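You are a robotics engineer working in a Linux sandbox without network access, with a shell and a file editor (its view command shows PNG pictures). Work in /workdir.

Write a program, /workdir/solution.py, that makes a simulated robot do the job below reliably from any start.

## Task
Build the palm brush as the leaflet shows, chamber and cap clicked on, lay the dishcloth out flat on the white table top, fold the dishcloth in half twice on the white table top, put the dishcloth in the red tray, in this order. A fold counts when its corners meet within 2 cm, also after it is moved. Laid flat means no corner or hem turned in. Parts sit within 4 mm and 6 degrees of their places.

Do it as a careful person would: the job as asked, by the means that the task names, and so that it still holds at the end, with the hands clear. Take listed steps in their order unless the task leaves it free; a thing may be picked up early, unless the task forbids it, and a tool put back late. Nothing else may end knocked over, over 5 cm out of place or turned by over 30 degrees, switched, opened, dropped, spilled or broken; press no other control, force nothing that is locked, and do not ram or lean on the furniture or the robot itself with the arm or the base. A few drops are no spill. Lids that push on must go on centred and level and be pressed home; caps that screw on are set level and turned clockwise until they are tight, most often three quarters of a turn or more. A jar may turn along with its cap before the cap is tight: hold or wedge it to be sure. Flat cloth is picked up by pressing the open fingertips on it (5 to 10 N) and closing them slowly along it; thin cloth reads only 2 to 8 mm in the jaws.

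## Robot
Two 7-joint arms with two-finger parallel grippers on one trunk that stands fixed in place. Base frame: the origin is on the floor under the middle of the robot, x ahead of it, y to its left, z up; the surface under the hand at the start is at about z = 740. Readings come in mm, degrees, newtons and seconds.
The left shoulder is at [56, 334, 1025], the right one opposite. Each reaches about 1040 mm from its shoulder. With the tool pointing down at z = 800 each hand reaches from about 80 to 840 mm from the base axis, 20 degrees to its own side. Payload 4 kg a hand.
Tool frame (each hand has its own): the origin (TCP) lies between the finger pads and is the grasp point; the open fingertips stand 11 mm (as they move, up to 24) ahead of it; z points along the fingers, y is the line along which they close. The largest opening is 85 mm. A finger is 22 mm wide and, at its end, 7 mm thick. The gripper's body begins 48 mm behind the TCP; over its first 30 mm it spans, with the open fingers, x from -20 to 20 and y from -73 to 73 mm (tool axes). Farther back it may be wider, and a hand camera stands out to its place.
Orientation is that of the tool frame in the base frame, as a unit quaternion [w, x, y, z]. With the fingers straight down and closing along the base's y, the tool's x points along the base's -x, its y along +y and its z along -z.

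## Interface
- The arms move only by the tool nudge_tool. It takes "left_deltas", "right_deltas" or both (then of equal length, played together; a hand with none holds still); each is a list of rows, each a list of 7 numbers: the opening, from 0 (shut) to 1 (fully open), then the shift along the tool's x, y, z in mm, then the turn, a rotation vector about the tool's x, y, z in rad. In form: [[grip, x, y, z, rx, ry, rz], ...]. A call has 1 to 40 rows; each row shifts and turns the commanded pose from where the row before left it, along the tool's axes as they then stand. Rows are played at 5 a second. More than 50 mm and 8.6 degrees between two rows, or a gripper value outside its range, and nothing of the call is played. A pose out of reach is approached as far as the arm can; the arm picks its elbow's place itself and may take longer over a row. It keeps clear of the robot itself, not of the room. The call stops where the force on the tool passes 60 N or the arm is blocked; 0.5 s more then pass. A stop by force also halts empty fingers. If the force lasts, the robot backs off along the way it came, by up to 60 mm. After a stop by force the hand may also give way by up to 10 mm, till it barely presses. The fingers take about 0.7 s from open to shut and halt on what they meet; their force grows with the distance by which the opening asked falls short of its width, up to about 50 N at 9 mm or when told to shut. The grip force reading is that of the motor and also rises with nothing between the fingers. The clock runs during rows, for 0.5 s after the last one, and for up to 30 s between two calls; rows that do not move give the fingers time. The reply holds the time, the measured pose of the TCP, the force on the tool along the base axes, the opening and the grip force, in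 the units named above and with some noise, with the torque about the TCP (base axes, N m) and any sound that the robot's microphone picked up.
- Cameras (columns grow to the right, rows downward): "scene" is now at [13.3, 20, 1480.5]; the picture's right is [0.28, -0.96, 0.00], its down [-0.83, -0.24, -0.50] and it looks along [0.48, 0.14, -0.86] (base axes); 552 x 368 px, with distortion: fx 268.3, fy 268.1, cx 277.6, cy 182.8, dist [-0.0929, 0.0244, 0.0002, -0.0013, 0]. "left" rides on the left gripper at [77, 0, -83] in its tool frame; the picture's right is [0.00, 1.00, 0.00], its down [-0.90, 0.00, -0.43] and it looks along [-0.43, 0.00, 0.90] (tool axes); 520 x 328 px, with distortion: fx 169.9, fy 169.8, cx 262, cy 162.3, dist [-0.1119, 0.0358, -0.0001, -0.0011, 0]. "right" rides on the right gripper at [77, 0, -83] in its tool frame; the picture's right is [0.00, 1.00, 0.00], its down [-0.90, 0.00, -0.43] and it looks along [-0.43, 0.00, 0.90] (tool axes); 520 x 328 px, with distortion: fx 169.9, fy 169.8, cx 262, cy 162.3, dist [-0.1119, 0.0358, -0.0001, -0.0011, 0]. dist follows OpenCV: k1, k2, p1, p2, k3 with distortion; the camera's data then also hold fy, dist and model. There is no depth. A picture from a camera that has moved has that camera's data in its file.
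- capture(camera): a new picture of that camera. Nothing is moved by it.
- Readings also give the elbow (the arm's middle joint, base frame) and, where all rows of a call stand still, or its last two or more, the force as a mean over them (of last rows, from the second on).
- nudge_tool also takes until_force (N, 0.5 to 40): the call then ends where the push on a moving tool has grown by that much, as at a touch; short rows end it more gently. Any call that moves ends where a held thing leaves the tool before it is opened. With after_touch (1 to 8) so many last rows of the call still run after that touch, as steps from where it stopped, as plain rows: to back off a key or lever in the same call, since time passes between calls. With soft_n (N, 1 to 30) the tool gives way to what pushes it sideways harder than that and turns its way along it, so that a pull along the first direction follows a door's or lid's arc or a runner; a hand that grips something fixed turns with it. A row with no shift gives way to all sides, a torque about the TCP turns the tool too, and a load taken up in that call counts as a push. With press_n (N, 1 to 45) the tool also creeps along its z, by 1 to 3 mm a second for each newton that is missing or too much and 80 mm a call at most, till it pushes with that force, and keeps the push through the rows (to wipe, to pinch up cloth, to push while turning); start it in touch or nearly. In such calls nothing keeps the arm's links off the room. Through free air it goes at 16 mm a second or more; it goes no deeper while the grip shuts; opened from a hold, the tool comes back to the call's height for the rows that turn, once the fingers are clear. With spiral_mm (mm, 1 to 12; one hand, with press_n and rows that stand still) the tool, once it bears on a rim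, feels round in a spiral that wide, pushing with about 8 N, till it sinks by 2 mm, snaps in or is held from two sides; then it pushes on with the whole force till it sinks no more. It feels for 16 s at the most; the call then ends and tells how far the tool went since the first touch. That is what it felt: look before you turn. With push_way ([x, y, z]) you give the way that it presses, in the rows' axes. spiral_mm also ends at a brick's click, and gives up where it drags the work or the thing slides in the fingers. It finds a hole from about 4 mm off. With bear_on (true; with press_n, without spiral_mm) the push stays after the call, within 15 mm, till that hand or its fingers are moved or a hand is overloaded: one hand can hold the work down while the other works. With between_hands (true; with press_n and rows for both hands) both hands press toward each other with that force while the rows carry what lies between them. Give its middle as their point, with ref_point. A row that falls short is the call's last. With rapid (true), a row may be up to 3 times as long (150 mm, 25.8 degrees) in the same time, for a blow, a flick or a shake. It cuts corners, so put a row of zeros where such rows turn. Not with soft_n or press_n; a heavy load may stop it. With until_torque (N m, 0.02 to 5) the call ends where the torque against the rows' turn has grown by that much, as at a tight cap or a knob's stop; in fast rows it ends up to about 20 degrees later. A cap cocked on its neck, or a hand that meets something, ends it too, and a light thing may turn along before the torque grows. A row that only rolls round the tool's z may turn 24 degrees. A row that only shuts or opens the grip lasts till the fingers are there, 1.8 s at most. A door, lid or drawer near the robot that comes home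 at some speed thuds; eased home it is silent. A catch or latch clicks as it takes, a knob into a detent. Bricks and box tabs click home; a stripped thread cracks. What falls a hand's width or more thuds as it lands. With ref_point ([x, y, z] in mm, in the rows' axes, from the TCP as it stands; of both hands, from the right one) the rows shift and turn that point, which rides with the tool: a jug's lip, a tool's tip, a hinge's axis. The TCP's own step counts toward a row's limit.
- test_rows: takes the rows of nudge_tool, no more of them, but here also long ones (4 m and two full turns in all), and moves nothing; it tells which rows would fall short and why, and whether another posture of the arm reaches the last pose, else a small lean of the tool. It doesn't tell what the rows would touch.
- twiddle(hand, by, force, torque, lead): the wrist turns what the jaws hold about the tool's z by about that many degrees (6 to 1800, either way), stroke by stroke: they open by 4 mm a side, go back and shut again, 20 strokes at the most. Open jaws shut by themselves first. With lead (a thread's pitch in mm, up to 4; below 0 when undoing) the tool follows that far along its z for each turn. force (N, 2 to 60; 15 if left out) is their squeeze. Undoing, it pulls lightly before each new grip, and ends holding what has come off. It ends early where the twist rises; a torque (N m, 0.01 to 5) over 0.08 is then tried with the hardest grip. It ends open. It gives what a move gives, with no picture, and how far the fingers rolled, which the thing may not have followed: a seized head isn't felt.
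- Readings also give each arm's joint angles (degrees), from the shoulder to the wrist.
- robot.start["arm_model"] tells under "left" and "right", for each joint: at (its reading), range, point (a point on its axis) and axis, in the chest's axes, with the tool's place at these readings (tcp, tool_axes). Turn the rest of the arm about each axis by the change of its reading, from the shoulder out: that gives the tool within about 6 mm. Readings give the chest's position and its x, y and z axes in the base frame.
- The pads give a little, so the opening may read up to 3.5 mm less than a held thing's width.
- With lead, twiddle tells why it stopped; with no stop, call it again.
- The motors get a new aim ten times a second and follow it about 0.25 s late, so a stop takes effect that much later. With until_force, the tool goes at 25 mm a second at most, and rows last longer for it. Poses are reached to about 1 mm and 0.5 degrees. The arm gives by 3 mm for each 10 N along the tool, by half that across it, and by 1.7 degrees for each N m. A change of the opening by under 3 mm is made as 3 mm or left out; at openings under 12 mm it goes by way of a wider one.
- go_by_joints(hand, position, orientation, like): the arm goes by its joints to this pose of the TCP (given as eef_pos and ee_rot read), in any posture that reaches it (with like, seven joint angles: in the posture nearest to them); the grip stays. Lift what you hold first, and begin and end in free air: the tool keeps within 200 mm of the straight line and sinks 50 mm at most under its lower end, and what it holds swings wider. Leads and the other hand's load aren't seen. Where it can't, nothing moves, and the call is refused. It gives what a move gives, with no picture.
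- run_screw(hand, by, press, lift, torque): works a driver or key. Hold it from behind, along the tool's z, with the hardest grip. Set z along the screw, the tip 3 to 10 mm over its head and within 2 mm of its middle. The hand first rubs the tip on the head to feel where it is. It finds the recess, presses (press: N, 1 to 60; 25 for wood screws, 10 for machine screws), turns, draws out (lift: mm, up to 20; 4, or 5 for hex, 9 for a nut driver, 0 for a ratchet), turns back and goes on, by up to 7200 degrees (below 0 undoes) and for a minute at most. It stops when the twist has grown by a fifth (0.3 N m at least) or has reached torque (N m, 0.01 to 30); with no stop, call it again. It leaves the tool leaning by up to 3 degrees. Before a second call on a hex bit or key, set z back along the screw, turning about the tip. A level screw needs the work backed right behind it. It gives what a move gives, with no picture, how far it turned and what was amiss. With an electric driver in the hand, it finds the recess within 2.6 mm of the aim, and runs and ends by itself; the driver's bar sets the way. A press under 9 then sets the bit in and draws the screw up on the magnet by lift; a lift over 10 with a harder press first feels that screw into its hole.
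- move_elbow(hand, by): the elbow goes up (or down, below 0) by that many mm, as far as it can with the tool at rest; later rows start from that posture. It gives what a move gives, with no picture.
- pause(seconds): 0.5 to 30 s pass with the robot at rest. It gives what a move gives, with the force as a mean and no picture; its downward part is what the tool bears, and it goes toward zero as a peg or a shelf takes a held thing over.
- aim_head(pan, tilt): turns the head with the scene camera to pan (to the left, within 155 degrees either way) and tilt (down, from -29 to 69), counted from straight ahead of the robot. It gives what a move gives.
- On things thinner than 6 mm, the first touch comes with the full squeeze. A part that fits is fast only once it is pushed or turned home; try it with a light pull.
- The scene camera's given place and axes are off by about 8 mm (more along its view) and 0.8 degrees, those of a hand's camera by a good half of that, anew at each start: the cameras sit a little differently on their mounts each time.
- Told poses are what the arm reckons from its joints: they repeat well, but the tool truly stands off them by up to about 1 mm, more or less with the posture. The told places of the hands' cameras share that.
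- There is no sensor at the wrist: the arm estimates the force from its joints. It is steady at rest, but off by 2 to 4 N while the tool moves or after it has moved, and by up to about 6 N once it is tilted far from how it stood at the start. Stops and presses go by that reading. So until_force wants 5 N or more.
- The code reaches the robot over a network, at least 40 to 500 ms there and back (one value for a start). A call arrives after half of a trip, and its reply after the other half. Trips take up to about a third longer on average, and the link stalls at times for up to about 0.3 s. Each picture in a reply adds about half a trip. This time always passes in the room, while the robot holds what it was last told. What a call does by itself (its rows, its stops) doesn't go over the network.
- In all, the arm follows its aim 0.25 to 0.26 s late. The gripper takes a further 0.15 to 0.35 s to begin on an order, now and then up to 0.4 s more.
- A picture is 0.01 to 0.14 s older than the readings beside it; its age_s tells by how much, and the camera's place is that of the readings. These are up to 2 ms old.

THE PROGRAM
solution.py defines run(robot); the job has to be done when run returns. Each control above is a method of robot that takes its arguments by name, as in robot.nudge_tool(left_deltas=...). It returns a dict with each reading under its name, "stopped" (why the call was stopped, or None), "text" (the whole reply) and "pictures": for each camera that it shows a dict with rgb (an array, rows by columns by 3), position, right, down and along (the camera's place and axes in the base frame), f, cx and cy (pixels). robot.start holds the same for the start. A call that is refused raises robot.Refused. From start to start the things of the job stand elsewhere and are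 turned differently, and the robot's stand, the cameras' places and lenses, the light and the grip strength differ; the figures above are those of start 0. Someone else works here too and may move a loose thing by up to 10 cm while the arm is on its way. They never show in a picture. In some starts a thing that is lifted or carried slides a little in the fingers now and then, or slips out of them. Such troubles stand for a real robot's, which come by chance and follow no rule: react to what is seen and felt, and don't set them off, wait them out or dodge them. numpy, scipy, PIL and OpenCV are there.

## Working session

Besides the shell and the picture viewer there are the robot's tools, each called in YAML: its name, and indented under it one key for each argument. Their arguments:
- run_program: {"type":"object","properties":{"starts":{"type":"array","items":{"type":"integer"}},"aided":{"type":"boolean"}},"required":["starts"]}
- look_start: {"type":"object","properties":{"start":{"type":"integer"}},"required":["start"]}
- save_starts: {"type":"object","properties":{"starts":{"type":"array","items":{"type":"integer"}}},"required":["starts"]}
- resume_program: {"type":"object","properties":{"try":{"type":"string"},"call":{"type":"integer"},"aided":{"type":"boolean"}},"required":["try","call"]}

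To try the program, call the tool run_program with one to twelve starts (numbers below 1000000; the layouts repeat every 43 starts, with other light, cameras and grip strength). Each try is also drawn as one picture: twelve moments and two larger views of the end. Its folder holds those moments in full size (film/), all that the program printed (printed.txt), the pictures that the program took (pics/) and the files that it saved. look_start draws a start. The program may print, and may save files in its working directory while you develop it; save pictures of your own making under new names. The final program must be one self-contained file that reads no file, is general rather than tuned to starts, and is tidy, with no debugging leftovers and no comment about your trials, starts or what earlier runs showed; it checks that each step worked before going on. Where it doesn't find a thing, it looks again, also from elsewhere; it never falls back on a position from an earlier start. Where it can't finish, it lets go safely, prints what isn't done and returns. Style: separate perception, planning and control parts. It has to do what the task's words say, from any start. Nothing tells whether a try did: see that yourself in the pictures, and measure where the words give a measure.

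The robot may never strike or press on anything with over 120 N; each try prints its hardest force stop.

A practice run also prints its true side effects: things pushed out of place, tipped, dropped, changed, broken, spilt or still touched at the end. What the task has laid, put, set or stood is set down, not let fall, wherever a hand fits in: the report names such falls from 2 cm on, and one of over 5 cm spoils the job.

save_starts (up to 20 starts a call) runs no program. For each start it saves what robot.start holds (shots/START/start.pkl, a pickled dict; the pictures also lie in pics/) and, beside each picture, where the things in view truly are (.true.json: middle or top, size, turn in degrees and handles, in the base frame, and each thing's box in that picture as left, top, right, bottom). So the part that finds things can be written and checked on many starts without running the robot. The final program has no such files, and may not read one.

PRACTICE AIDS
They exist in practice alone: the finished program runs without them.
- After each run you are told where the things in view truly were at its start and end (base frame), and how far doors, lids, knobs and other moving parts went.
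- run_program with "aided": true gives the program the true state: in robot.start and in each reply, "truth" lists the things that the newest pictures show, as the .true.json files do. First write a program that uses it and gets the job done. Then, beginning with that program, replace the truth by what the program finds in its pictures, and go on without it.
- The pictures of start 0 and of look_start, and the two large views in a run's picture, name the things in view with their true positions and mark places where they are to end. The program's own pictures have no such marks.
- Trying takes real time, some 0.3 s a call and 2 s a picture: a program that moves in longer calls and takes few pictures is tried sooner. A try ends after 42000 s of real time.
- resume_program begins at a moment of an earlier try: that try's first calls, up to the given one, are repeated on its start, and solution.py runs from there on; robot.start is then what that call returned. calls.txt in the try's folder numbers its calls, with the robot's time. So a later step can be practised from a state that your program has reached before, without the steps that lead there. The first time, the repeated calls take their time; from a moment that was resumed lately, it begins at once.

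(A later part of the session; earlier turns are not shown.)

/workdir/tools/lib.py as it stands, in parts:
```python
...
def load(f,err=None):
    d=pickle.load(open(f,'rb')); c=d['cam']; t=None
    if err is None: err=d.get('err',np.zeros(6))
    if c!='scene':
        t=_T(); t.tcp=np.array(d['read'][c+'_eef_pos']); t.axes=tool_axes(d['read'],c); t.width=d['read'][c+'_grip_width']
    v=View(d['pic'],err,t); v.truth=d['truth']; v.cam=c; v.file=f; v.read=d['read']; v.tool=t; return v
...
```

```bash
cd /workdir && cat f/60_control.py f/62_fingers.py f/70_job.py f/80_run.py
```

```text
# ======================================================================================
# Control
# ======================================================================================

class Arms:
    """Moves the two hands along straight lines and keeps the latest readings."""

    def __init__(self, robot):
        self.robot = robot
        self.reading = dict(robot.start)
        self.asked_width = {hand: min(self.width(hand), FULL_OPEN) for hand in HANDS}
        self.mount_error = {camera: np.zeros(6) for camera in (*HANDS, "scene")}
        self.calls = self.snaps = 0

    def call(self, control, **arguments):
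        reply = getattr(self.robot, control)(**arguments)
        self.reading.update(reply)
        self.calls += 1
        self.snaps += sum(line.startswith("heard") and ("snap" in line or "click" in line)
                          for line in reply["text"].splitlines())
        return reply

    # Readings

    def width(self, hand):
        return self.reading[hand + "_grip_width"]

    def squeeze(self, hand):
        return self.reading[hand + "_grasp_force"]

    def force(self, hand):
        return np.array(self.reading[hand + "_wrist_force"], float)

    def pose(self, hand):
        axes = tool_axes(self.reading, hand)
        lean = unit(-axes[:2, 2]) * math.degrees(math.acos(min(1.0, -axes[2, 2])))
        upright = turning([*left_of(lean), 0]).T @ axes
        tcp, yaw = np.array(self.reading[hand + "_eef_pos"], float), heading(upright[:2, 1]) - 90
        missing = 180 - self.reading[hand + "_joint angles"][6] - wrist_turn(hand, tcp, yaw)
        return Pose(tcp, yaw + SIDE[hand] * 360 * round(missing / 360), lean, self.asked_width[hand])

    def look(self, camera):
        reply = self.call("capture", camera=camera)
        tool = None if camera == "scene" else self.pose(camera).opened(self.width(camera))
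        return View(reply["pictures"][camera], self.mount_error[camera], tool)

    # Moves

    @staticmethod
    def _row(before, after):
        shift = before.axes.T @ (after.tcp - before.tcp)
        turn = Rotation.from_matrix(before.axes.T @ after.axes).as_rotvec()
        return [float(x) for x in (np.clip(after.width / FULL_OPEN, 0, 1), *shift, *turn)]

    def _steps(self, way, step, turn):
        """Cut a way, a list of {hand: pose}, into the poses of single rows."""
        now = {hand: self.pose(hand) for hand in HANDS if any(hand in stop for stop in way)}
        steps = [now]
        for stop in way:
            goal = {**now, **stop}
            count = 1
            for hand in now:
                a, b = now[hand], goal[hand]
                angle = math.hypot(b.yaw - a.yaw, norm(b.lean - a.lean))
                count = max(count, math.ceil(norm(b.tcp - a.tcp) / step), math.ceil(angle / turn))
            steps += [{hand: now[hand].blend(goal[hand], (i + 1) / count) for hand in now}
                      for i in range(count)]
            now = goal
        return steps

    def _rows(self, steps):
        return {hand + "_deltas": [self._row(a[hand], b[hand]) for a, b in zip(steps, steps[1:])]
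                for hand in steps[0]}

    def _play(self, steps, **options):
        """Play the steps; return the reason if they were cut short."""
        for first in range(0, len(steps) - 1, 40):
            part = steps[first:first + 41]
            self.call("nudge_tool", **self._rows(part), **options)
            self.asked_width.update({hand: pose.width for hand, pose in part[-1].items()})
            if self.reading["stopped"]:
                return self.reading["stopped"]
            if "out of reach" in self.reading["text"]:
                return "out of reach"
        return None

    def _distance(self, hand, pose):
        """How far the hand is from a pose; a degree counts like a millimetre."""
        turn = Rotation.from_matrix(tool_axes(self.reading, hand).T @ pose.axes).magnitude()
        return norm(pose.tcp - self.reading[hand + "_eef_pos"]) + math.degrees(turn)

    def move(self, *way, step=30.0, turn=6.0, within=8.0, **options):
        """Go through the stops of a way. Raise Trouble if the hands do not arrive."""
        steps = self._steps(way, step, turn)
        reason = self._play(steps, **options)
        for _ in range(3):
            if reason and "left the tool" in reason:
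                gaps = [sum(self._distance(hand, pose) + abs(pose.width - self.width(hand))
                            for hand, pose in stop.items()) for stop in steps[:-1]]
                steps = self._steps(steps[int(np.argmin(gaps)) + 1:], step, turn)
                reason = self._play(steps, **options)
        if reason and any(self._distance(hand, pose) > within for hand, pose in steps[-1].items()):
            raise Trouble(f"a move ended early ({reason})")

    def travel(self, *way):
        """Move quickly through free air."""
        self.move(*way, step=46.0, turn=8.0)

    def settle(self, goal, step=15.0):
        """Move, then take out what error is left."""
        self.move(goal, step=step)
        if any(norm(self.pose(hand).tcp - pose.tcp) > 0.6 for hand, pose in goal.items()):
            self.move(goal)

    def fly(self, goal, over=CRUISE_Z):
        """Go up until the fingertips are at height over, across, and down to the goal."""
        def high(hand, pose):
            return reaching(hand, pose.tip_at(max(pose.tip[2], over)))
        way = [{hand: high(hand, self.pose(hand)) for hand in goal},
               {hand: high(hand, pose) for hand, pose in goal.items()}, goal]
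        self.travel(*way)

    def rise(self, hands, by):
        self.move({hand: reaching(hand, self.pose(hand).raised(by)) for hand in hands}, step=15.0)

    def park(self):
        goal = {hand: parked(hand) for hand in HANDS
                if self._distance(hand, parked(hand)) > 10}
        if goal:
            self.fly(goal)
        for hand in goal:
            if abs(self.reading[hand + "_joint angles"][2]) > 48:
                self.straighten(hand)

    def straighten(self, hand):
        """Bring the elbow back above the line from shoulder to wrist; for a hand in free air."""
        pose = self.pose(hand)
        bearing = heading(pose.tcp[:2] - SHOULDER[hand][:2])
        joints = [-SIDE[hand] * bearing, 20, 0, 90, 0, 70, 180 - wrist_turn(hand, pose.tcp, pose.yaw)]
        x, y, z, w = Rotation.from_matrix(pose.axes).as_quat()
        try:
            self.call("go_by_joints", hand=hand, position=pose.tcp.tolist(),
                      orientation=[w, x, y, z], like=joints)
        except self.robot.Refused:
            pass

    # Fingers and forces

    def holds(self, hand):
        return self.asked_width[hand] < self.width(hand) - 0.8 and self.squeeze(hand) > 5

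    def set_width(self, hands, width):
        self.move({hand: self.pose(hand).opened(width) for hand in hands})

    def press(self, hands, force, widths, shifts=None):
        """Push along the fingers with this force while they go through these openings.

        With shifts, each hand slides that far over the table from the fourth row on.
        """
        rows = {}
        for hand in hands:
            step = self.pose(hand).axes.T @ at_height(shifts[hand], 0.0) / (len(widths) - 3) if shifts else np.zeros(3)
            rows[hand + "_deltas"] = [[float(width) / FULL_OPEN, *(step * (row >= 3)).tolist(), 0, 0, 0]
                                      for row, width in enumerate(widths)]
        self.call("nudge_tool", **rows, press_n=force)
        self.asked_width.update({hand: float(widths[-1]) for hand in hands})

    def press_down(self, hand, force, rows, shift=(0, 0)):
        """Push straight down, however the hand leans, while shifting it a little."""
        axes = self.pose(hand).axes
        step = axes.T @ at_height(shift, 0.0) / 3
        grip = self.asked_width[hand] / FULL_OPEN
        deltas = [[grip, *(step * (row < 3)).tolist(), 0, 0, 0] for row in range(rows)]
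        self.call("nudge_tool", **{hand + "_deltas": deltas}, press_n=force, push_way=(-axes[2]).tolist())

    def push_until_snap(self, hand):
        """Push down harder and harder, making up for the arm's outward give, then ease off."""
        give = unit(self.pose(hand).tcp[:2] - SHOULDER[hand][:2]) * 0.13
        snaps, pushed = self.snaps, 0.0
        for force in (8, 18, 27, 36, 45):
            if self.snaps == snaps:
                self.press_down(hand, force, 7, -give * (force - pushed))
                pushed = force
        if self.snaps == snaps and not self.reading["stopped"]:
            self.move({hand: self.pose(hand).raised(-3)}, step=1.0)
        self.move({hand: self.pose(hand).shifted(at_height(give * pushed, 0.3 * pushed + 2))}, step=4.0)
class ClothHands:
    """What the fingers can do with cloth."""

    def __init__(self, arms):
        self.arms = arms

    def gather(self, poses, force, until):
        """Press the open fingertips on the cloth and draw them together along it."""
        arms, width = self.arms, max(pose.width for pose in poses.values())
        arms.move(poses, step=12.0, within=25.0)
        arms.press(poses, force, [width] * 4 + [*np.arange(width - 7, until + 3.2, -7), until])

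    def shut(self, hands):
        """Shut the fingers, anew where they stalled with little force."""
        arms = self.arms
        arms.set_width(hands, 0)
        for _ in range(2):
            weak = [hand for hand in hands if arms.squeeze(hand) < 25]
            if weak:
                arms.move({hand: arms.pose(hand).opened(arms.width(hand) + 3.2) for hand in weak})
                arms.set_width(weak, 0)

    def pinch(self, poses, force):
        self.gather(poses, force, 5.0)
        self.shut(list(poses))

    def clamp(self, poses):
        """Close on a standing fold without pressing on the table."""
        arms, width = self.arms, max(pose.width for pose in poses.values())
        arms.move(poses, step=15.0)
        widths = [*np.arange(width - 8, 10, -8), 0, 0, 0, 0]
        arms.move(*[{hand: pose.spread(width) for hand, pose in poses.items()} for width in widths])

    def sweep_up(self, hold, width):
        """Pin the cloth with the hind fingers while the others sweep its edge up against them."""
        arms, shift = self.arms, -hold.forward * (width - 5) / 2
        arms.move(hold.astride(width), step=12.0, within=25.0)
        arms.press(HANDS, 8, [width] * 2 + [*np.linspace(width, 5, 12)], {hand: shift for hand in HANDS})
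        self.shut(HANDS)

    def holding(self, thickness=0.7):
        return [hand for hand in HANDS if self.arms.asked_width[hand] == 0 and self.arms.width(hand) >= thickness]

    def check(self, thickness=0.7):
        if len(self.holding(thickness)) < 2:
            raise Trouble("a hand holds too little of the cloth")

    def tension(self, line):
        return float((self.arms.force("right") - self.arms.force("left"))[:2] @ toward(line)) / 2

    def stretch(self, lay):
        """Part the hands until the cloth between them is taut; return the lay with that span."""
        slack = self.tension(lay.hold.line)
        while lay.hold.span < WIDE_HOLD.span:
            span = min(lay.hold.span + (8 if lay.hold.span > 225 else 14), WIDE_HOLD.span)
            wider = replace(lay, hold=replace(lay.hold, span=span))
            self.arms.move(*wider.stops(lay.stroke.down[:1]), within=20.0)
            if self.tension(lay.hold.line) - slack > 3.5:
                self.arms.move(*lay.stops(lay.stroke.down[:1]))
                break
            lay = wider
        return lay

    def carry(self, hold, lay, thickness=0.7):
        """Lift the cloth and bring it to the start of the lay."""
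        way = lay.way_from(hold)
        self.arms.move(way[0], step=20.0)
        self.check(thickness)
        self.arms.move(*way[1:], step=25.0)
        self.check(thickness)

    def lay_down(self, lay):
        self.arms.move(*lay.stops(lay.stroke.down[1:]), step=15.0)

    def leave(self, lay):
        self.arms.set_width(HANDS, lay.stroke.opening)
        self.arms.move(*lay.stops(lay.stroke.away, lay.stroke.opening), step=12.0)

    def unpinch(self, outward):
        """Undo a pinch on the table: the inner fingers stay, the outer ones draw the corners flat."""
        widths = [0, 0, 0, *np.linspace(8, CORNER_BITE + CORNER_FLAP - 2, 10)]
        self.arms.press(outward, 7, widths, {hand: way * widths[-1] / 2 for hand, way in outward.items()})
        self.arms.rise(outward, 40)

    def drag(self, poses, shifts):
        """Press on the cloth and slide it along the table."""
        arms, width = self.arms, max(pose.width for pose in poses.values())
        arms.fly({hand: reaching(hand, pose.tip_at(TABLE_Z + 75)) for hand, pose in poses.items()}, over=865)
        arms.move(poses, step=12.0, within=40.0)
        arms.press(poses, 5, [width] * (3 + math.ceil(max(map(norm, shifts.values())) / 12)), shifts)
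        arms.rise(poses, 80)
# ======================================================================================
# The job
# ======================================================================================

def report(text):
    print(text)


def persist(what, step, tries, recover):
    """Do a step, recovering and starting it anew when it goes wrong."""
    for _ in range(tries):
        try:
            return step()
        except Trouble as trouble:
            report(f"{what}: {trouble}")
            recover()
    raise Trouble(f"could not {what}")


class Lookout:
    """Takes the pictures that tell where things are."""

    def __init__(self, arms):
        self.arms = arms
        self.last = None  # the latest overview and the count of calls when it was taken
        arms.park()
        arms.call("aim_head", pan=0, tilt=56)

    def overview(self):
        """The whole table from the head, with both hands out of the way."""
        if self.last is None or self.last[1] != self.arms.calls:
            self.arms.park()
            self.last = self.arms.look("scene"), self.arms.calls
        return self.last[0]

    def from_high(self, hand, place):
        """A picture straight down at a place, from above the leaflets' tops."""
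        yaw = heading(place - SHOULDER[hand][:2]) + SIDE[hand] * 170
        self.arms.fly({hand: camera_above(hand, place, 1020, yaw, FULL_OPEN)})
        return self.arms.look(hand)

    def search(self, find, what):
        """Find something from the head or, failing that, with each hand from high above."""
        found = find(self.overview())
        for hand in HANDS:
            for place in ([620, SIDE[hand] * 120], [400, SIDE[hand] * 250]):
                if found is None:
                    found = find(self.from_high(hand, np.array(place, float)))
                    self.arms.park()
        if found is None:
            raise Trouble(f"the {what} is not to be seen")
        return found

    def locate(self, part, base, avoid=()):
        """The rough place of a part. A second look tells a far one from its drawing on a leaflet."""
        avoid = list(avoid)
        for _ in range(4):
            place = self.search(lambda view: find_part(view, part, base=base, avoid=avoid), part.name)
            if place[0] < LEAFLET_FOOT + 40:
                return place
            view = self.from_high(nearer_hand(place), place - [40, 0])
            if find_part(view, part, (place - 14, place + 14), base) is not None:
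                return place
            avoid.append(place)
        raise Trouble(f"the {part.name} is not to be seen")

    def calibrate(self, hand):
        """Learn how the hand's camera sits on its mount from four pictures of the tray."""
        rough, views = self.search(find_tray, "tray"), []
        for turn, z in ((45, 990), (135, 900), (225, 900), (315, 990)):
            yaw = heading(rough.centre - SHOULDER[hand][:2]) + SIDE[hand] * turn
            self.arms.fly({hand: camera_above(hand, rough.centre - toward(yaw) * 45, z, yaw, FULL_OPEN)})
            views.append(self.arms.look(hand))
        tray, error, misfit = fit_tray(views, rough, calibrate=True)
        if misfit > 1.2:
            raise Trouble("the pictures of the tray do not agree")
        self.arms.mount_error[hand] = error
        view = self.overview()
        rough = find_tray(view)
        if rough is not None and norm(tray.centre - rough.centre) < 30:
            self.arms.mount_error["scene"][:3] += at_height(tray.centre - rough.centre, 0.0) @ view.told_axes
            self.last = None
def run(robot):
    arms = Arms(robot)
    undone = ["build the palm brush", "lay the dishcloth flat, fold it twice and put it in the tray"]
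    try:
        lookout = Lookout(arms)
        for hand in HANDS:
            persist(f"calibrate the {hand} camera", lambda: lookout.calibrate(hand), 3, arms.park)
        builder = BrushBuilder(arms, lookout)
        builder.build()
        undone.pop(0)
        ClothFolder(arms, lookout, builder.place).work()
        builder.check()
        arms.park()
        report("The job is done.")
    except Trouble as trouble:
        report(f"Giving up: {trouble}. Not done: {'; '.join(undone)}.")
```

```bash
cd /workdir && cat f/30_cloth.py f/50_reach.py && cat d/common.py d/full.py d/cloth.py d/v.py && cat mk
```

```text
@dataclass(frozen=True)
class Table:
    """The two edges of the white table top that lie near the work."""

    front: float
    right: float


def find_table(view):
    top = TopView(view, TABLE_Z, (120, -780), (640, 0), 3.0)
    white = top.shape(cv2.MORPH_OPEN, (np.hypot(top.red, top.blue) < 0.17) & (top.light > -0.75), 15)
    for patch in top.patches(white & top.seen)[:1]:
        x, y = np.moveaxis(np.where(patch[..., None], top.places, np.inf), -1, 0)
        fronts, rights = x.min(axis=0)[patch.any(axis=0)], y.min(axis=1)[patch.any(axis=1)]
        return Table(float(np.percentile(fronts, 25)), float(np.percentile(rights, 35)))
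    return None


@dataclass(frozen=True)
class Corner:
    """A point of the cloth's outline that sticks out."""

    place: np.ndarray
    outward: np.ndarray
    quality: float  # 1 for one of the cloth's own corners lying open, 0 for a round fold
    even: bool = False  # whether two hems of the same colour meet here


@dataclass(frozen=True)
class Frame:
    """The corners of a flat or folded cloth, anticlockwise, and how far short of each the outline stays."""

    corners: np.ndarray
    cuts: np.ndarray

    @property
    def sides(self):
        return np.linalg.norm(np.roll(self.corners, -1, axis=0) - self.corners, axis=1)

    @property
    def middles(self):
        return (np.roll(self.corners, -1, axis=0) + self.corners) / 2

    def fits(self, first, second, cut):
        """Whether its sides have lengths within these ranges, in turn, and no corner lacks more than cut."""
        low, high = np.transpose([first, second] * 2)
        return bool(((low < self.sides) & (self.sides < high) & (self.cuts < cut)).all())


class Cloth:
    """The cloth's outline on the table, and its pattern."""

    def __init__(self, outline, whole, blue_at):
        self.outline = outline  # anticlockwise, a point each millimetre
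        self.whole = whole  # whether all of it was in view
        self.blue_at = blue_at
        moments = cv2.moments(outline.astype(np.float32))
        self.area = moments["m00"]
        self.centre = np.array([moments["m10"], moments["m01"]]) / self.area

    def _edge(self, index, first, last):
        """The middle and direction of a stretch of the outline, and how far it strays from straight."""
        points = self.outline[np.arange(index + first, index + last) % len(self.outline)]
        middle = points.mean(axis=0)
        way = np.linalg.svd(points - middle, full_matrices=False)[2][0]
        return middle, way * np.sign(way @ (points[-1] - points[0])), np.abs((points - middle) @ left_of(way)).max()

    def _pattern_match(self, place, first, second):
        """How well the stripes between two edges agree with a corner's, and whether just one hem is pale."""
        spots = grid_of((3, 3), (66, 66), 2.0)
        blue = np.nan_to_num(self.blue_at(place + spots @ [first, second])).ravel()
        shifts = list(itertools.product((-1, 2, STRIPE_WIDTH - 1, STRIPE_WIDTH + 2), repeat=2))
        patterns = [((spots + shift) % STRIPE_PITCH > STRIPE_WIDTH).all(axis=-1).ravel() for shift in shifts]
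        matches = np.corrcoef([blue + 1e-6 * spots[..., 0].ravel(), *patterns])[0, 1:]
        return float(matches.max()), bool(np.ptp(shifts[matches.argmax()]) > STRIPE_WIDTH / 2)

    def _bend(self, index, near, far):
        """Where the stretches of outline on either side of a point meet: place, directions, turn and stray."""
        (before, coming, stray), (after, going, other) = self._edge(index, -far, -near), self._edge(index, near, far)
        place = before + coming * np.linalg.lstsq(np.array([coming, going]).T, after - before, rcond=None)[0][0]
        return place, coming, going, wrap(heading(going) - heading(coming)), max(stray, other)

    def corner_toward(self, direction):
        """The point that lies farthest this way; of a corner, the point where its edges meet."""
        index = int((self.outline @ toward(direction)).argmax())
        _, coming, _, turn, _ = self._bend(index, 3, 22)
        tip = Corner(self.outline[index], -left_of(toward(heading(coming) + turn / 2)), 0.45 * ramp(turn, 35, 90))
        for _ in range(3):
            place, coming, going, turn, stray = self._bend(index, 10, 48)
            if not 50 < turn < 150:
                return tip
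            index = int(np.linalg.norm(self.outline - place, axis=1).argmin())
        point, outward = self.outline[index], -left_of(toward(heading(coming) + turn / 2))
        cut = norm(place - point) * np.sign((place - point) @ outward)
        match, mixed = self._pattern_match(place, -coming, going)
        quality = ramp(turn, 50, 75) * ramp(cut, 20, 10) * ramp(stray, 9, 3) * (1 + 2 * ramp(match, 0.4, 0.82)) / 3
        corner = Corner(place if cut < 11 else point, outward, float(quality), match > 0.65 and not mixed)
        return max(tip, corner, key=lambda found: found.quality)

    def frame(self, line):
        """The four-sided frame that fits the outline, its first side running about along line."""
        centre, _, angle = cv2.minAreaRect(self.outline.astype(np.float32))
        angle = line + wrap(angle - line, 90)
        axes = np.array([toward(angle), toward(angle + 90)])
        local = (self.outline - centre) @ axes.T
        half, corners = np.abs(local).max(axis=0), []
        for signs in ((-1, -1), (1, -1), (1, 1), (-1, 1)):
            inside = half - local * signs
            edges = []
            for along, across, length, breadth in ((*inside.T, *half), (*inside.T[::-1], *half[::-1])):
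                near = (along > 0.2 * length) & (along < 1.1 * length) & (across < 0.7 * breadth)
                edges.append(np.polyfit(along[near], across[near], 1) if near.sum() > 8 else (0.0, 0.0))
            (slope, offset), (other_slope, other_offset) = edges
            meeting = np.linalg.lstsq([[-slope, 1], [1, -other_slope]], [offset, other_offset], rcond=None)[0]
            corners.append(centre + (half - meeting) * signs @ axes)
        return Frame(np.array(corners), cKDTree(self.outline).query(corners)[0])

    def extremes(self):
        """All corners and bulges, at least 30 mm apart."""
        found = []
        for corner in sorted(map(self.corner_toward, range(0, 360, 12)), key=lambda corner: -corner.quality):
            if all(norm(corner.place - other.place) > 30 for other in found):
                found.append(corner)
        return found

    def likeness(self, other):
        """How well two sights of the cloth agree where both show the table; near 1 if it has not moved."""
        places = grid_of(self.outline.min(axis=0) - 30, self.outline.max(axis=0) + 30, 3.0)
        blues = np.array([cloth.blue_at(places).ravel() for cloth in (self, other)])
        blues = blues[:, np.isfinite(blues).all(axis=0)]
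        return float(np.corrcoef(blues)[0, 1]) if blues.size > 200 else 0.0


def find_cloth(views, table, cell=1.5):
    """The cloth in these pictures, or None. It is deep blue with pale stripes, also along two hems."""
    tops = [TopView(view, TABLE_Z + 1, (table.front - 20, table.right - 20), (880, 360), cell) for view in views]
    top, seen = tops[0], np.any([top.seen for top in tops], axis=0)
    blue = np.min([np.where(top.seen, np.minimum(top.blue - top.red, 3.5 * top.blue), 9) for top in tops], axis=0) * seen
    for patch in top.patches(top.shape(cv2.MORPH_CLOSE, blue > 0.45, 20))[:1]:
        if patch.sum() * cell ** 2 < 3000:
            break
        near = top.shape(cv2.MORPH_DILATE, patch, 26)
        around = (top.shape(cv2.MORPH_DILATE, patch, 60) & ~near & seen & (np.abs(blue) < 0.13)).astype(np.float32)
        bare = cv2.GaussianBlur(blue * around, (0, 0), 20 / cell) / (cv2.GaussianBlur(around, (0, 0), 20 / cell) + 1e-4)
        pale = top.shape(cv2.MORPH_OPEN, near & (cv2.GaussianBlur(blue, (0, 0), 0.8) - bare > 0.1), 4)
        hems = top.shape(cv2.MORPH_OPEN, top.shape(cv2.MORPH_CLOSE, pale, 30) & ~patch, 6)
        patch = top.shape(cv2.MORPH_CLOSE, patch | hems, 22)
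        return Cloth(top.outline(patch), not (top.shape(cv2.MORPH_DILATE, patch, 8) & ~seen).any(),
                     lambda places: top.read(np.where(seen, blue, np.nan), places))
    return None
# ======================================================================================
# Planning
# ======================================================================================

def within_reach(hand, pose):
    distance = norm(pose.wrist - SHOULDER[hand])
    return WRIST_RANGE[0] <= distance <= WRIST_RANGE[1]


def reaching(hand, pose, along=None):
    """The pose, leant about the fingertips as little as reach demands.

    It leans either way along the given line, or else along the line to the hand's shoulder.
    """
    along = unit(SHOULDER[hand][:2] - pose.tcp[:2]) if along is None else along
    tip = pose.tip
    for angle in sorted(range(-60, 61), key=abs):
        leant = Pose.at_tip(tip, pose.yaw, pose.lean + along * angle, pose.width)
        if within_reach(hand, leant) and norm(leant.lean) < 62:
            return leant
    raise Trouble(f"the {hand} hand cannot reach there")


def tip_edge(pitch):
    """The shift that puts the lowest ends of pitched fingertips where their middles were."""
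    return at_height(-unit(pitch) * min(6.0, 1.5 * norm(pitch)), 0.2 * norm(pitch))


def usable_yaws(hand, place, step=15):
    """The yaws that the hand's wrist can take at a place."""
    bearing = heading(np.asarray(place)[:2] - SHOULDER[hand][:2])
    return [bearing + SIDE[hand] * turn for turn in range(15, 321, step)]


def nearer_hand(place):
    return min(HANDS, key=lambda hand: norm(place[:2] - SHOULDER[hand][:2]))


def parked(hand):
    """Out to the side, where the hand hides nothing from the head's camera."""
    return Pose.at_tip([390, SIDE[hand] * 600, 1030], SIDE[hand] * 150, width=FULL_OPEN)


def camera_above(hand, place, tip_z, yaw, width):
    """The pose that holds the hand's camera straight above a place."""
    pose = Pose.at_tip(at_height(place + toward(yaw) * CAMERA_ON_TOOL[0], tip_z), yaw, width=width)
    for _ in range(3):
        pose = reaching(hand, Pose.at_tip(pose.tip, yaw, width=width))
        pose = pose.shifted(at_height(place - (pose.tcp + pose.axes @ CAMERA_ON_TOOL)[:2], 0.0))
    return reaching(hand, pose)


def hand_spheres(pose):
    """Spheres that cover the hand: their centres and radii."""
    half, tip = pose.width / 2, finger_reach(pose.width)
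    spheres = [[*CAMERA_ON_TOOL + [0, 0, -12], 32], [0, 0, -100, 42], [0, 0, -160, 46], [0, 0, -60, 24]]
    for side in (-1, 1):
        spheres += [[x, side * (half + 4), tip - 5, 5] for x in (-6, 6)]
        spheres += [[0, side * (half + 5), tip - 22, 11], [0, side * (half + 15), tip - 45, 14],
                    [0, side * (48 + 0.26 * half), -52, 16]]
    spheres = np.array(spheres, float)
    return pose.tcp + spheres[:, :3] @ pose.axes.T, spheres[:, 3]


class Obstacles:
    """Upright columns (x, y, top), and the leaflets, which lean back behind whatever is farthest."""

    def __init__(self, columns, target):
        columns = np.asarray(columns, float).reshape(-1, 3)
        self.columns = columns[np.linalg.norm(columns[:, :2] - target, axis=1) < 330]
        self.leaflet_foot = max(LEAFLET_FOOT, target[0] + 45)

    def clearance(self, pose):
        """The least distance from the hand to an obstacle, 40 mm at most."""
        centres, radii = hand_spheres(pose)
        behind = self.leaflet_foot + LEAFLET_SLOPE * (centres[:, 2] - TABLE_Z) - centres[:, 0]
        gaps = behind / math.hypot(1, LEAFLET_SLOPE)
        if len(self.columns):
            offsets = centres[:, None] - self.columns
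            offsets[..., 2] = np.maximum(offsets[..., 2], 0)
            gaps = np.minimum(gaps, np.linalg.norm(offsets, axis=-1).min(axis=1))
        return min(40.0, float((gaps - radii).min()))


def plan_view(hand, place, tip_z, yaw, width, obstacles):
    """A clear pose for looking straight down at a place, with about this yaw if possible."""
    poses = [camera_above(hand, place, tip_z, other, width) for other in [yaw, *usable_yaws(hand, place, 30)]]
    poses = [pose for pose in poses if 5 < wrist_turn(hand, pose.tcp, pose.yaw) < 330]
    return max(poses, key=lambda pose: min(obstacles.clearance(pose), 15)
               - 0.02 * abs(pose.yaw - yaw) - 0.4 * norm(pose.lean))
import pickle, os, re
np.set_printoptions(precision=1,suppress=True,linewidth=200)
def startno(): return int(re.findall(r'start(\d+)',os.getcwd())[-1])
def runno(): return int(re.findall(r'(\d+)_start\d+',os.getcwd())[-1])
TRUTH={}; DEV={}
def note_truth(r):
    t=r.get('truth')
    if t is None: return
    if isinstance(t,dict) and 'things' in t: t=t['things']
    for x in t: TRUTH[x['name']]=x
class Spy:
    """dev wrapper: records truth and pictures"""
    def __init__(s,robot):
        s.r=robot; s.start=robot.start; s.Refused=robot.Refused; s.last=dict(robot.start); s.n=0; s.calls=0; note_truth(robot.start); DEV['spy']=s
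    def __getattr__(s,k):
        f=getattr(s.r,k)
        def g(**kw):
            r=f(**kw); note_truth(r); s.calls+=1
            if k=='capture':
                c=kw['camera']; s.n+=1
                pic=dict(r['pictures'][c]); pic['rgb']=np.asarray(pic['rgb'],np.uint8)
                pickle.dump({'cam':c,'pic':pic,'truth':dict(TRUTH),'err':DEV['arms'].mount_error[c].copy(),'read':{a:b for a,b in s.last.items() if a not in('pictures','truth','arm_model')}},open(f'v{s.n:03d}_{c}.pkl','wb'))
            elif k!='test_rows':
                if k=='go_by_joints': log('  by joints '+str(s.last[kw['hand']+'_joint angles']))
                s.last.update(r)
                x=[x[:150] for x in r['text'].split('\n') if 'reach' in x or 'meet' in x or ('stopped' in x) or 'heard' in x]
                if x: log('  ! '+str(x))
            return r
        return g
def log(text):
    s=DEV['spy']; line=f"{s.last['time']:.0f} c{s.calls} v{s.n} {text}"
    with open('log.txt','a') as f: f.write(line+'\n')
def report(text): log(text)
_init=Arms.__init__
def _i(s,r): DEV['arms']=s; _init(s,r)
Arms.__init__=_i
_run=run
_ph=plan_hanging
def _near(p): c=cc()[:,:2]; d=np.linalg.norm(c-p,axis=1); return f"c{d.argmin()} d{d.min():.0f}"
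def plan_hanging(corners,*a):
    r=_ph(corners,*a)
    if r: log('   take '+' '.join(f"{_near(k.place)} {'shal' if k.even else 'deep'}" for k in corners)+f' way {a[0]}')
    return r
_pp=plan_presses
def plan_presses(starts,ends,b):
    r=_pp(starts,ends,b)
    log('   draw '+' '.join(f"{_near(k)} {(e-k).astype(int)}" for k,e in zip(starts,ends))+f' {bool(r)}')
    return r
_w=ClothFolder.work
def _work(s):
    DEV['F']=s; T=[TRUTH[p.name] for p in BRUSH]
    log('BRUSH '+str([(round(float(np.hypot(*(np.array(t['centre'][:2])-T[0]['centre'][:2]))),1),round(t['centre'][2]),round(t.get('tilt',0))) for t in T]))
    pickle.dump({'table':vars(s.bench.table),'tray':vars(s.bench.tray),'brush':np.array(T[0]['centre'][:2]),'err':s.arms.mount_error},open('bench.pkl','wb'))
    _w(s)
ClothFolder.work=_work
def run(robot):
    try: _run(Spy(robot))
    except Done: log('stopped'); DEV['arms'].park()
def resumed(robot,src):
    """a ClothFolder for a resumed try"""
    d=pickle.load(open(f'/workdir/runs/{src}_start{startno()}/bench.pkl','rb'))
    A=Arms(Spy(robot)); A.mount_error=d['err']
    L=Lookout.__new__(Lookout); L.arms=A; L.last=None
    found=iter([Table(**d['table']),Tray(**{k:v for k,v in d['tray'].items() if k in Tray.__dataclass_fields__})])
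    L.search=lambda *a: next(found)
    F=ClothFolder(A,L,d['brush']); del L.search
    A.look('left'); F.expected=np.array(TRUTH['dishcloth']['centre'][:2]); DEV['F']=F
    return F
def cc(): return np.array(TRUTH['dishcloth']['own_corners'])
def gaps():
    c=cc(); o=np.argsort(np.linalg.norm(c-c[0],axis=1)); d=np.linalg.norm(c[:,None]-c,axis=-1)
    if d.max()<100: return f"SPREAD {d.max():.0f} {(c[1:]-c[0])[:,:2].astype(int).tolist()}"
    if d[0,o[1]]<80: return f"gaps {(c[o[1]]-c[0]).astype(int).tolist()} {(c[o[2]]-c[o[3]]).astype(int).tolist()}"
    return f"sides {[int(norm(c[i]-c[i-1])) for i in range(4)]} z {(c[:,2]-740).astype(int).tolist()}"
def show(tag):
    t=TRUTH['dishcloth']
    log(f"{tag} open {t['lies_open']} top {t['top_z']-740:.0f} at {[int(x) for x in t['centre'][:2]]} {gaps()}")
def rel(tag):
    A=DEV['arms']; out=''
    for h in HANDS:
        p=A.pose(h); c=cc(); k=int(np.argmin(np.linalg.norm(c-p.tip,axis=1))); e=c[k]-p.tip
        out+=f" | {h[0]} "+(f"c{k} {e.round().astype(int).tolist()} " if norm(e)<60 else '')+f"w{A.width(h)} f{A.squeeze(h):.0f} l{norm(p.lean):.0f}"
    log('  '+tag+out)
def after(cls,name,fn):
    f=getattr(cls,name)
    def g(*a,**k):
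        r=f(*a,**k); fn(name); return r
    setattr(cls,name,g)
_n=ClothFolder.next_step
def _next(s,cloth):
    r=_n(s,cloth); f=cloth.frame(s.line); t=TRUTH['dishcloth']
    log(f"SEEN {t['lies_open']} top {t['top_z']-740:.0f} {gaps()} | a{cloth.area/296**2:.2f} {f.sides.round().astype(int).tolist()} {f.cuts.round().astype(int).tolist()} {r and r.__name__}".replace(', ',','))
    DEV['n']=DEV.get('n',0)+1
    if (r and r.__name__ in STOP) or DEV['n']>DEV.get('max',10): raise Done()
    return r
ClothFolder.next_step=_next
class Done(Exception): pass
STOP=[]
def cloth_run(robot):
    robot=Spy(robot); A=Arms(robot); L=Lookout(A)
    for h in HANDS: persist('calibrate',lambda:L.calibrate(h),3,A.park)
    F=ClothFolder(A,L,L.locate(DISH,TABLE_Z)); DEV['F']=F
    try: F.work()
    except Done: log('stopped')
    A.park()
SRC='096'; BASE=106
VAR=[dict(xroll=30,back=8),dict(xroll=0,back=20,zb=40,dir=-1),dict()]
#!/bin/bash
cd /workdir
python - "$@" <<'P'
import sys,glob
s='\n\n'.join(open(f).read().rstrip('\n')+'\n' for f in sorted(glob.glob('f/*.py')))
if len(sys.argv)>1: s+='\n\n'+open('d/common.py').read()+''.join('\n'+open('d/'+n+'.py').read() for n in sys.argv[1:])
open('solution.py','w').write(s); compile(s,'solution.py','exec')
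P
```

```bash
cd /workdir && cat d/fv.py && echo ------- && cat d/rf.py && echo ------ && cat d/cl.py && echo ----- && cat d/stat.py && cat tools/lg tools/hv.py
```

```text
def offs(tag,line):
    c=cc(); o=np.argsort(c[:,2]); d=c[o]-c[o[0]]; ax=np.array([-toward(line+90),toward(line)])
    sp=np.linalg.norm(c[:,None]-c,axis=-1).max()
    log(f"  {tag} spread {sp:.0f} "+' '.join(f"c{k}({e[0]:.0f},{e[1]:.0f},z{z-740:.0f})" for k,e,z in zip(o,d[:,:2]@ax.T,c[o,2])))
def shear(tag,hold,pic=True):
    A=DEV['arms']
    if pic: A.look('right')
    c=cc(); p=DEV['pairs']; m=A.pose('right').tip
    def reach(k): return norm((c[k]-m)) 
    DEV['sh']=DEV.get('sh','')+f" {tag}[w{A.width('right'):.1f} "+','.join(f"{reach(i)-reach(o):.0f}" for i,o in p)+']'
def fold_v(s,cloth,v):
    arms,hands=s.arms,s.hands
    hold=hold_across(cloth.frame(s.line),CLOSE_HOLD,v.get('ins',(12,16)))
    DEV['pairs']=v.get('pairs',((0,3),(1,2)))
    spine,hems=hold.pinches(TABLE_Z+8,0,40.0).values(); w0,w1=v['w0'],v['w1']
    s.approach({"left":spine,"right":hems.spread(w0)},cloth); shear('0',hold,False)
    hands.pinch({"left":spine},10); arms.rise(["left"],v.get('lift',20)); shear('lift',hold)
    hands.gather({"right":hems.spread(w0)},v.get('f',8),w1); shear('gather',hold)
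    if w1>5:
        up=hems.spread(w1).tip_at(TABLE_Z+v['z']); hands.clamp({"right":up})
    hands.shut(['right']); shear('clamp',hold)
    if arms.width('left')<2.55:
        arms.set_width(['left'],30); hands.clamp({'left':spine.spread(30).raised(2)})
    hands.shut(HANDS); rel('held')
    _ld=hands.lay_down
    def ld(lay): shear('hang',hold); log('  shear'+DEV['sh']); hands.lay_down=_ld; _ld(lay)
    hands.lay_down=ld
    lay=plan_lay(hold,SECOND_FOLD,s.bench)
    if 'end' in v:
        lay=replace(lay,stroke=replace(SECOND_FOLD,down=SECOND_FOLD.down+(v['end'],),opening=v.get('open',26),away=((v['end'][0],60,v['end'][2]),)))
    DEV['lay']=lay
    s.lay(hold,lay,2,1.0)
def carry_v(s,cloth,v):
    arms,hands=s.arms,s.hands
    if v['k']=='same':
        lay=DEV['lay']; e=lay.stroke.down[-1]; hold=lay._hold_at(e[0]+v.get('fw',0))
        P=hold.poses(TABLE_Z+v['z'],e[2],v['w0']); s.approach(P,cloth); hands.clamp(P)
        hands.shut(HANDS); arms.look('left'); rel('held'); offs('held',s.line)
        return s.lay(hold,plan_into_tray(hold,s.bench.tray),2,1.0)
    fr=cloth.frame(s.line); way=unit(fr.corners[2]-fr.corners[3]); fw=left_of(way)
    w0=v['inner']+v['outer']; mid=fr.middles[2]-fw*(v['inner']-v['outer'])/2
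    hold=replace(CLOSE_HOLD,middle=mid,line=heading(way))
    P=hold.pinches(TABLE_Z+v.get('z',12),v['lean'],w0); s.approach(P,cloth)
    if v['k']=='pin':
        arms.move(P,step=12.0,within=25.0); sh=-fw*(w0-v['w1'])/2
        arms.press(P,v['f'],[w0]*3+list(np.linspace(w0,v['w1'],7))[1:],{h:sh for h in HANDS})
        hold=replace(hold,middle=mid+sh)
        if v.get('up'): hands.clamp({h:arms.pose(h).raised(v['up']) for h in HANDS})
    elif v['k']=='pinall':
        arms.move(P,step=12.0,within=25.0); sh=-fw*(w0-v['w1'])/2
        arms.press(P,v['f'],[w0]*3+list(np.linspace(w0,v['w1'],12))[1:],{h:sh for h in HANDS})
        hold=replace(hold,middle=mid+sh); rel('swept'); offs('swept',s.line)
    elif v['k']=='sym':
        hands.gather(P,v['f'],v['w1'])
        if v.get('up'): hands.clamp({h:arms.pose(h).raised(v['up']) for h in HANDS})
    else: hands.clamp(P)
    hands.shut(HANDS); arms.look('left'); rel('held'); offs('held',s.line)
    s.lay(hold,plan_into_tray(hold,s.bench.tray),2,1.0)
def run(robot):
    F=resumed(robot,SRC); fv,cv=VAR[(runno()-BASE)%len(VAR)]; log(f"{fv} {cv}")
    try:
        if fv: F.line=90; fold_v(F,F.survey(),fv)
        else: F.line=LINE
        c=F.survey(); f=c.frame(F.line); F.line=heading(f.corners[2]-f.corners[3]); offs('PACKET',F.line); log(f"   sides {f.sides.round()} cuts {f.cuts.round()} top {TRUTH['dishcloth']['top_z']-740}")
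        if cv:
            carry_v(F,c,cv); c=F.survey(); f=c.frame(F.line); offs('TRAY',F.line); log(f"   sides {f.sides.round()} cuts {f.cuts.round()} top {TRUTH['dishcloth']['top_z']-744}")
    except Trouble as t: log(f'trouble {t}')
-------
def face_pose(edge,out,yaw,lean,width,z):
    """lower pad's tip edge at edge (xy), finger's underside at height z"""
    s,c=math.sin(math.radians(lean)),math.cos(math.radians(lean))
    return Pose.at_tip(at_height(edge-out*width/2*c,TABLE_Z+z+(width/2+7)*s),yaw,out*lean,width)
def tips(tag,way):
    A=DEV['arms']; A.look('left'); A.look('right'); c=cc(); t=A.pose('right').tip; ax=np.array([way,left_of(way)*np.sign(way[0])])
    log(f"  {tag} w{A.width('left')},{A.width('right')} "+' '.join(f"c{k}{[*(ax@(c[k]-t)[:2]).round().astype(int).tolist(),round(c[k,2]-740)]}".replace(' ','') for k in DEV['pair'])+f" end {(c[DEV['still']]-DEV['c0'])[:2].round()}")
def rollflip(F,cloth,v):
    A,H=F.arms,F.hands; fr=cloth.frame(90); L=v.get('L',48); bite=v.get('a',20); w=v.get('w',36)
    d=v.get('dir',1)   # 1: near end goes to the far end
    K=fr.corners; start=dict(left=K[2],right=K[3]); end=dict(left=K[1],right=K[0])
    if d<0: start,end=end,start
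    way=unit(sum(end.values())-sum(start.values())); line=heading(left_of(way)*d); out={h:toward(line)*SIDE[h] for h in HANDS}
    along={h:unit(end[h]-start[h]) for h in HANDS}
    c=cc(); k=np.argsort(np.linalg.norm(c[:,:2]-start['right'],axis=1))[:2]; DEV['pair']=sorted(k,key=lambda i:c[i,2]); DEV['still']=int(np.argmax(np.linalg.norm(c-c[k[0]],axis=1))); DEV['c0']=c[DEV['still']]
    y0={h:line-90+SIDE[h]*(270-90*d) for h in HANDS}; yg={h:line-90+SIDE[h]*270 for h in HANDS}
    w0,w1,s0=v.get('w0',70),v.get('w1',35),v.get('s0',74)
    G={h:pitched(h,Pose.at_tip(at_height(start[h]+along[h]*s0-out[h]*15,TABLE_Z+8),yg[h],out[h]*4,w0)) for h in HANDS}
    F.approach(G,cloth); A.move(G,step=12.0,within=25.0)
    A.press(HANDS,8,[w0]*3+[*np.linspace(w0,w1,6)],{h:way*(w0-w1)/2 for h in HANDS}); A.rise(HANDS,50)
    s1=s0+(w0-w1)/2-2
    P=lambda b,x=w,z=1:{h:face_pose(start[h]+along[h]*s1-out[h]*b,out[h],y0[h],L,x,z) for h in HANDS}
    A.travel(P(-14,z=60)); A.move(P(-14),step=15.0); tips('t',way); A.move(P(bite),step=8.0)
    A.move(*[P(bite,x,6) for x in (w,*np.arange(w-7,4,-7),0,0,0)]); H.shut(HANDS); tips('held',way)
    s3=s0+v.get('use',0); zl=v.get('z',13); X=v.get('xroll',30); back=v.get('back',0)
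    def at(q,z,roll,lean=L,fwd=0):
        return {h:Pose.at_tip(at_height((start[h]+along[h]*s1)*(1-q)+(end[h]-along[h]*s3)*q+along[h]*fwd-out[h]*(bite+1),TABLE_Z+z),y0[h]+SIDE[h]*d*roll,out[h]*lean) for h in HANDS}
    A.move(at(0.05,35,20),at(0.2,62,55,L+8),at(0.45,76,100,L+12),at(0.72,68,150,L+8),at(0.92,48,180+X*0.6,fwd=back*0.7),at(1,v.get('zb',30),180+X,fwd=back),step=15.0,turn=8.0); tips('over',way)
    A.move(at(1,zl+3,180+X*0.6,fwd=back*0.2),at(1,zl,180),step=8.0,turn=6.0); tips('down',way)
    E=lambda b,x,z:{h:face_pose(end[h]-along[h]*s3-out[h]*b,out[h],y0[h]+SIDE[h]*d*180,L,x,z) for h in HANDS}
    A.move(*[E(bite,x,zl-5) for x in (12,24,24,24)]); A.move(E(-18,24,zl-6),step=8.0); A.move(E(-22,24,60))
    F.expected=cloth.centre+way*74; F.line=line+(180 if d<0 else 0)
def packet(F,tag='PACKET'):
    c=F.survey(); f=c.frame(90); offs(tag,F.line); log(f"   sides {f.sides.round()} cuts {f.cuts.round()} top {TRUTH['dishcloth']['top_z']-740:.0f}"); return c
def run(robot):
    F=resumed(robot,SRC); v=VAR[(runno()-BASE)%len(VAR)]; log(f"{v}")
    try:
        c=F.survey(); log(f"STRIP {gaps()} at {c.centre.round()}"); rollflip(F,c,v); packet(F)
    except Trouble as t: log(f'trouble {t}')
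------
def tips(tag):
    A=DEV['arms']; A.look('right'); c=cc(); t=A.pose('right').tip
    log(f"  {tag} w{A.width('right')} f{A.squeeze('right'):.0f} "+' '.join(f"c{k}{(c[k]-t).round().astype(int).tolist()}".replace(' ','') for k in np.argsort(np.linalg.norm(c-t,axis=1))[:2]))
def face_pose(edge,out,yaw,lean,width,z):
    """lower pad's tip edge at edge (xy), finger's underside at height z"""
    s,c=math.sin(math.radians(lean)),math.cos(math.radians(lean))
    return Pose.at_tip(at_height(edge-out*width/2*c,TABLE_Z+z+(width/2+7)*s),yaw,out*lean,width)
def classical(F,cloth,v):
    A,H=F.arms,F.hands; fr=cloth.frame(90); a,b=fr.middles[3],fr.middles[1]; way=unit(b-a); out=-way
    side=left_of(way)*v.get('side',0); a=a+side; b=b+side
    yaw=heading(way)-270; A.fly({'left':parked('left')})
    if v['k']=='U':
        bite,w0=v.get('a',36),v.get('w0',50)
        P=Pose.at_tip(at_height(a+way*(bite-w0/2),TABLE_Z+8),yaw,out*v.get('roll',2),w0)
        A.fly({'right':P.raised(40)},over=865)
        if v.get('pin'):
            A.move({'right':P},step=12.0,within=25.0); A.press(['right'],v.get('f',12),[w0]*2+[*np.linspace(w0,5,12)],{'right':way*(w0-5)/2}); H.shut(['right'])
        else: H.pinch({'right':P},v.get('f',12))
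        l0=0
    else:
        w0,w1=v.get('w0',70),v.get('w1',35); bite=v.get('a',20); l0=48
        P=Pose.at_tip(at_height(a+way*v.get('ins',14),TABLE_Z+8),yaw-90,(0,0),w0)
        A.fly({'right':P.raised(40)},over=865); H.gather({'right':P},8,w1); A.rise(['right'],50); tips('tunnel')
        w=v.get('w',34); P0=face_pose(a+out*14,out,yaw,l0,w,1); P1=face_pose(a+way*bite,out,yaw,l0,w,1)
        A.travel({'right':P0.raised(60)}); A.move({'right':P0},step=15.0); tips('before'); A.move({'right':P1},step=8.0); tips('in')
        A.move(*[{'right':face_pose(a+way*bite,out,yaw,l0,x,2)} for x in (*np.arange(w-7,4,-7),0,0,0)]); H.shut(['right'])
    tips('held')
    mid=(a+b)/2; R=norm(b-a)/2-bite; l1=v.get('lean',48); z1=v.get('z',14); wayp=[]
    for t in (25,50,75,100,125,150,165,180):
        s=t/180; r=R+v.get('over',0)*s
        wayp.append({'right':Pose.at_tip(at_height(mid-way*r*math.cos(math.radians(t)),TABLE_Z+8+(z1-8)*s+0.8*R*math.sin(math.radians(t))),yaw,way*(l1*s-l0*(1-s)))})
    A.move(*wayp[:4],step=18.0); tips('top'); A.move(*wayp[4:],step=15.0); tips('down')
    E=wayp[-1]['right']; w=v.get('open',24); edge=E.tip[:2]; z=z1-7*math.sin(math.radians(l1))
    A.move(*[{'right':face_pose(edge,way,yaw,l1,x,z)} for x in (w/2,w,w,w)]); 
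    A.move({'right':face_pose(edge+way*45,way,yaw,l1,w,z+4)},{'right':face_pose(edge+way*50,way,yaw,l1-15,w,z+60)},step=10.0)
def packet(F,tag='PACKET'):
    c=F.survey(); f=c.frame(90); offs(tag,0); log(f"   sides {f.sides.round()} cuts {f.cuts.round()} top {TRUTH['dishcloth']['top_z']-740:.0f}"); return c
def run(robot):
    global FIRST_FOLD
    F=resumed(robot,SRC); v=VAR[(runno()-BASE)%len(VAR)]; log(f"{v}")
    try:
        if TRUTH['dishcloth']['lies_open']>0.9:
            FIRST_FOLD=replace(FIRST_FOLD,home=(440,-230),lines=(90,)); F.fold_once(F.survey())
        c=F.survey(); f=c.frame(90); log(f"STRIP {gaps()} {f.sides.round()} {f.cuts.round()} at {c.centre.round()}")
        classical(F,c,v); F.expected=c.centre+[0,74]; packet(F)
    except Trouble as t: log(f'trouble {t}')
-----

def offs(line):
    c=cc(); o=np.argsort(c[:,2]); d=c[o]-c[o[0]]; ax=np.array([-toward(line+90),toward(line)])
    sp=np.linalg.norm(c[:,None]-c,axis=-1).max()
    return f"SPREAD {sp:.0f} "+' '.join(f"c{k}({e[0]:.0f},{e[1]:.0f},z{z-740:.0f})" for k,e,z in zip(o,d[:,:2]@ax.T,c[o,2]))
_gaps=gaps
def gaps():
    g=_gaps()
    return offs(DEV['F'].line) if g.startswith('SPREAD') else g
_lk=Cloth.likeness
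def _like(a,b): r=_lk(a,b); DEV['like']=r; return r
Cloth.likeness=_like
_rel=rel
def rel(tag):
    A=DEV['arms']; log(f"  {tag} "+' '.join(f"w{A.width(h)} f{A.squeeze(h):.0f}" for h in HANDS)+f" like {DEV.pop('like',0):.2f}"+DEV.pop('sh',''))
def shear(tag):
    A=DEV['arms']; c=cc(); m=A.pose('right').tip
    DEV['sh']=DEV.get('sh','')+f" {tag}["+','.join(f"{norm(c[i]-m)-norm(c[o]-m):.0f}" for i,o in DEV['pairs'])+']'
def _fold_again(s,cloth):
    arms,hands=s.arms,s.hands; v=FOLDV[startno()%len(FOLDV)]; c=cc()
    k=int(np.argmin(np.linalg.norm(c[1:]-c[0],axis=1)))+1; a=[0,k]; b=[i for i in range(4) if i not in a]
    DEV['pairs']=[sorted(p,key=lambda i:c[i,2]) for p in sorted((a,b),key=lambda p:-c[p[0],0])]
    hold=hold_across(cloth.frame(s.line),CLOSE_HOLD,(12,v.get('ins',16)))
    spine,hems=hold.pinches(TABLE_Z+8,0,40.0).values(); w0,w1=v.get('w0',80),v.get('w1',30)
    s.approach({"left":spine,"right":hems.spread(w0)},cloth); DEV['sh']=f' {v}'; shear('0')
    hands.pinch({"left":spine},10); arms.rise(["left"],v.get('lift',20)); w=arms.width('left')
    hands.gather({"right":hems.spread(w0)},v.get('f',8),w1); arms.look('right'); shear('g')
    hands.clamp({"right":hems.spread(w1).tip_at(TABLE_Z+v.get('z',10))}); hands.shut(['right']); arms.look('right'); shear('c')
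    if w<2.55 and v.get('re'):
        arms.set_width(['left'],30); hands.clamp({'left':spine.spread(30).raised(2)}); DEV['sh']+=f' re{w}'
    hands.shut(HANDS)
    s.lay(hold,plan_lay(hold,SECOND_FOLD,s.bench),2,1.2)
_fold_again.__name__='fold_again'
if 'FOLDV' in globals(): ClothFolder.fold_again=_fold_again
_ch=ClothHands.carry
def _carry(s,*a): rel('held'); _ch(s,*a)
ClothHands.carry=_carry
_pu=Arms.push_until_snap
def _push(s,h):
    n=s.calls; k=s.snaps; _pu(s,h); log(f"  push calls {s.calls-n} snap {s.snaps-k}")
Arms.push_until_snap=_push
#!/bin/bash
# lg RUN [pattern] : compact logs
for d in /workdir/runs/$1*; do echo "== ${d##*/}"; grep -v "span\|by joints\|left the tool" $d/log.txt | grep -E "${2:-.}" | cut -c1-170 | head -${3:-32}; grep -A0 "Error" $d/printed.txt | tail -1 | cut -c1-200; done
# hv.py n1,n2 RUN.. : central crops of hand pictures
exec(open('/workdir/tools/lib.py').read())
ims=[]; ns=[int(x) for x in sys.argv[1].split(',')]
for r in sys.argv[2:]:
    for n in ns:
        f=G(f'{r}*/v{n:03d}_*.pkl')
        if not f: ims.append(np.zeros((10,10,3))); continue
        v=load(f[0]); P=v.tool.tcp+v.tool.axes[:,2]*8+v.tool.axes[:,0]*15; im=crop(v,P,90,220/180)
        im=np.ascontiguousarray(np.clip(im,0,255).astype(np.uint8)); cv2.putText(im,f'{r} {n}',(3,12),0,.45,(255,0,0)); ims.append(im)
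sheet(ims,min(len(ns),6) if len(sys.argv)>3 or len(ns)%5 else 5)
```

```bash
cd /workdir
python - <<'P'
import json,glob
d=json.load(open(glob.glob('shots/0/*scene*.true.json')[0])) if glob.glob('shots/0/*scene*.true.json') else None
print(glob.glob('shots/0/*'))
print(json.dumps(d)[:3000] if d else '')
P
ls runs | tail -5; ls runs/$(ls runs | tail -1)
```

```text
['shots/0/start.pkl', 'shots/0/pics']

103_start59
104_start59
105_start59
106_start59
107_start59
calls.txt
film
film.png
log.txt
pics
printed.txt
solution.py
v001_left.pkl
v002_left.pkl
v003_right.pkl
v004_left.pkl
v005_right.pkl
v006_left.pkl
v007_right.pkl
v008_left.pkl
v009_right.pkl
v010_left.pkl
v011_right.pkl
v012_left.pkl
v013_right.pkl
v014_left.pkl
v015_right.pkl
```

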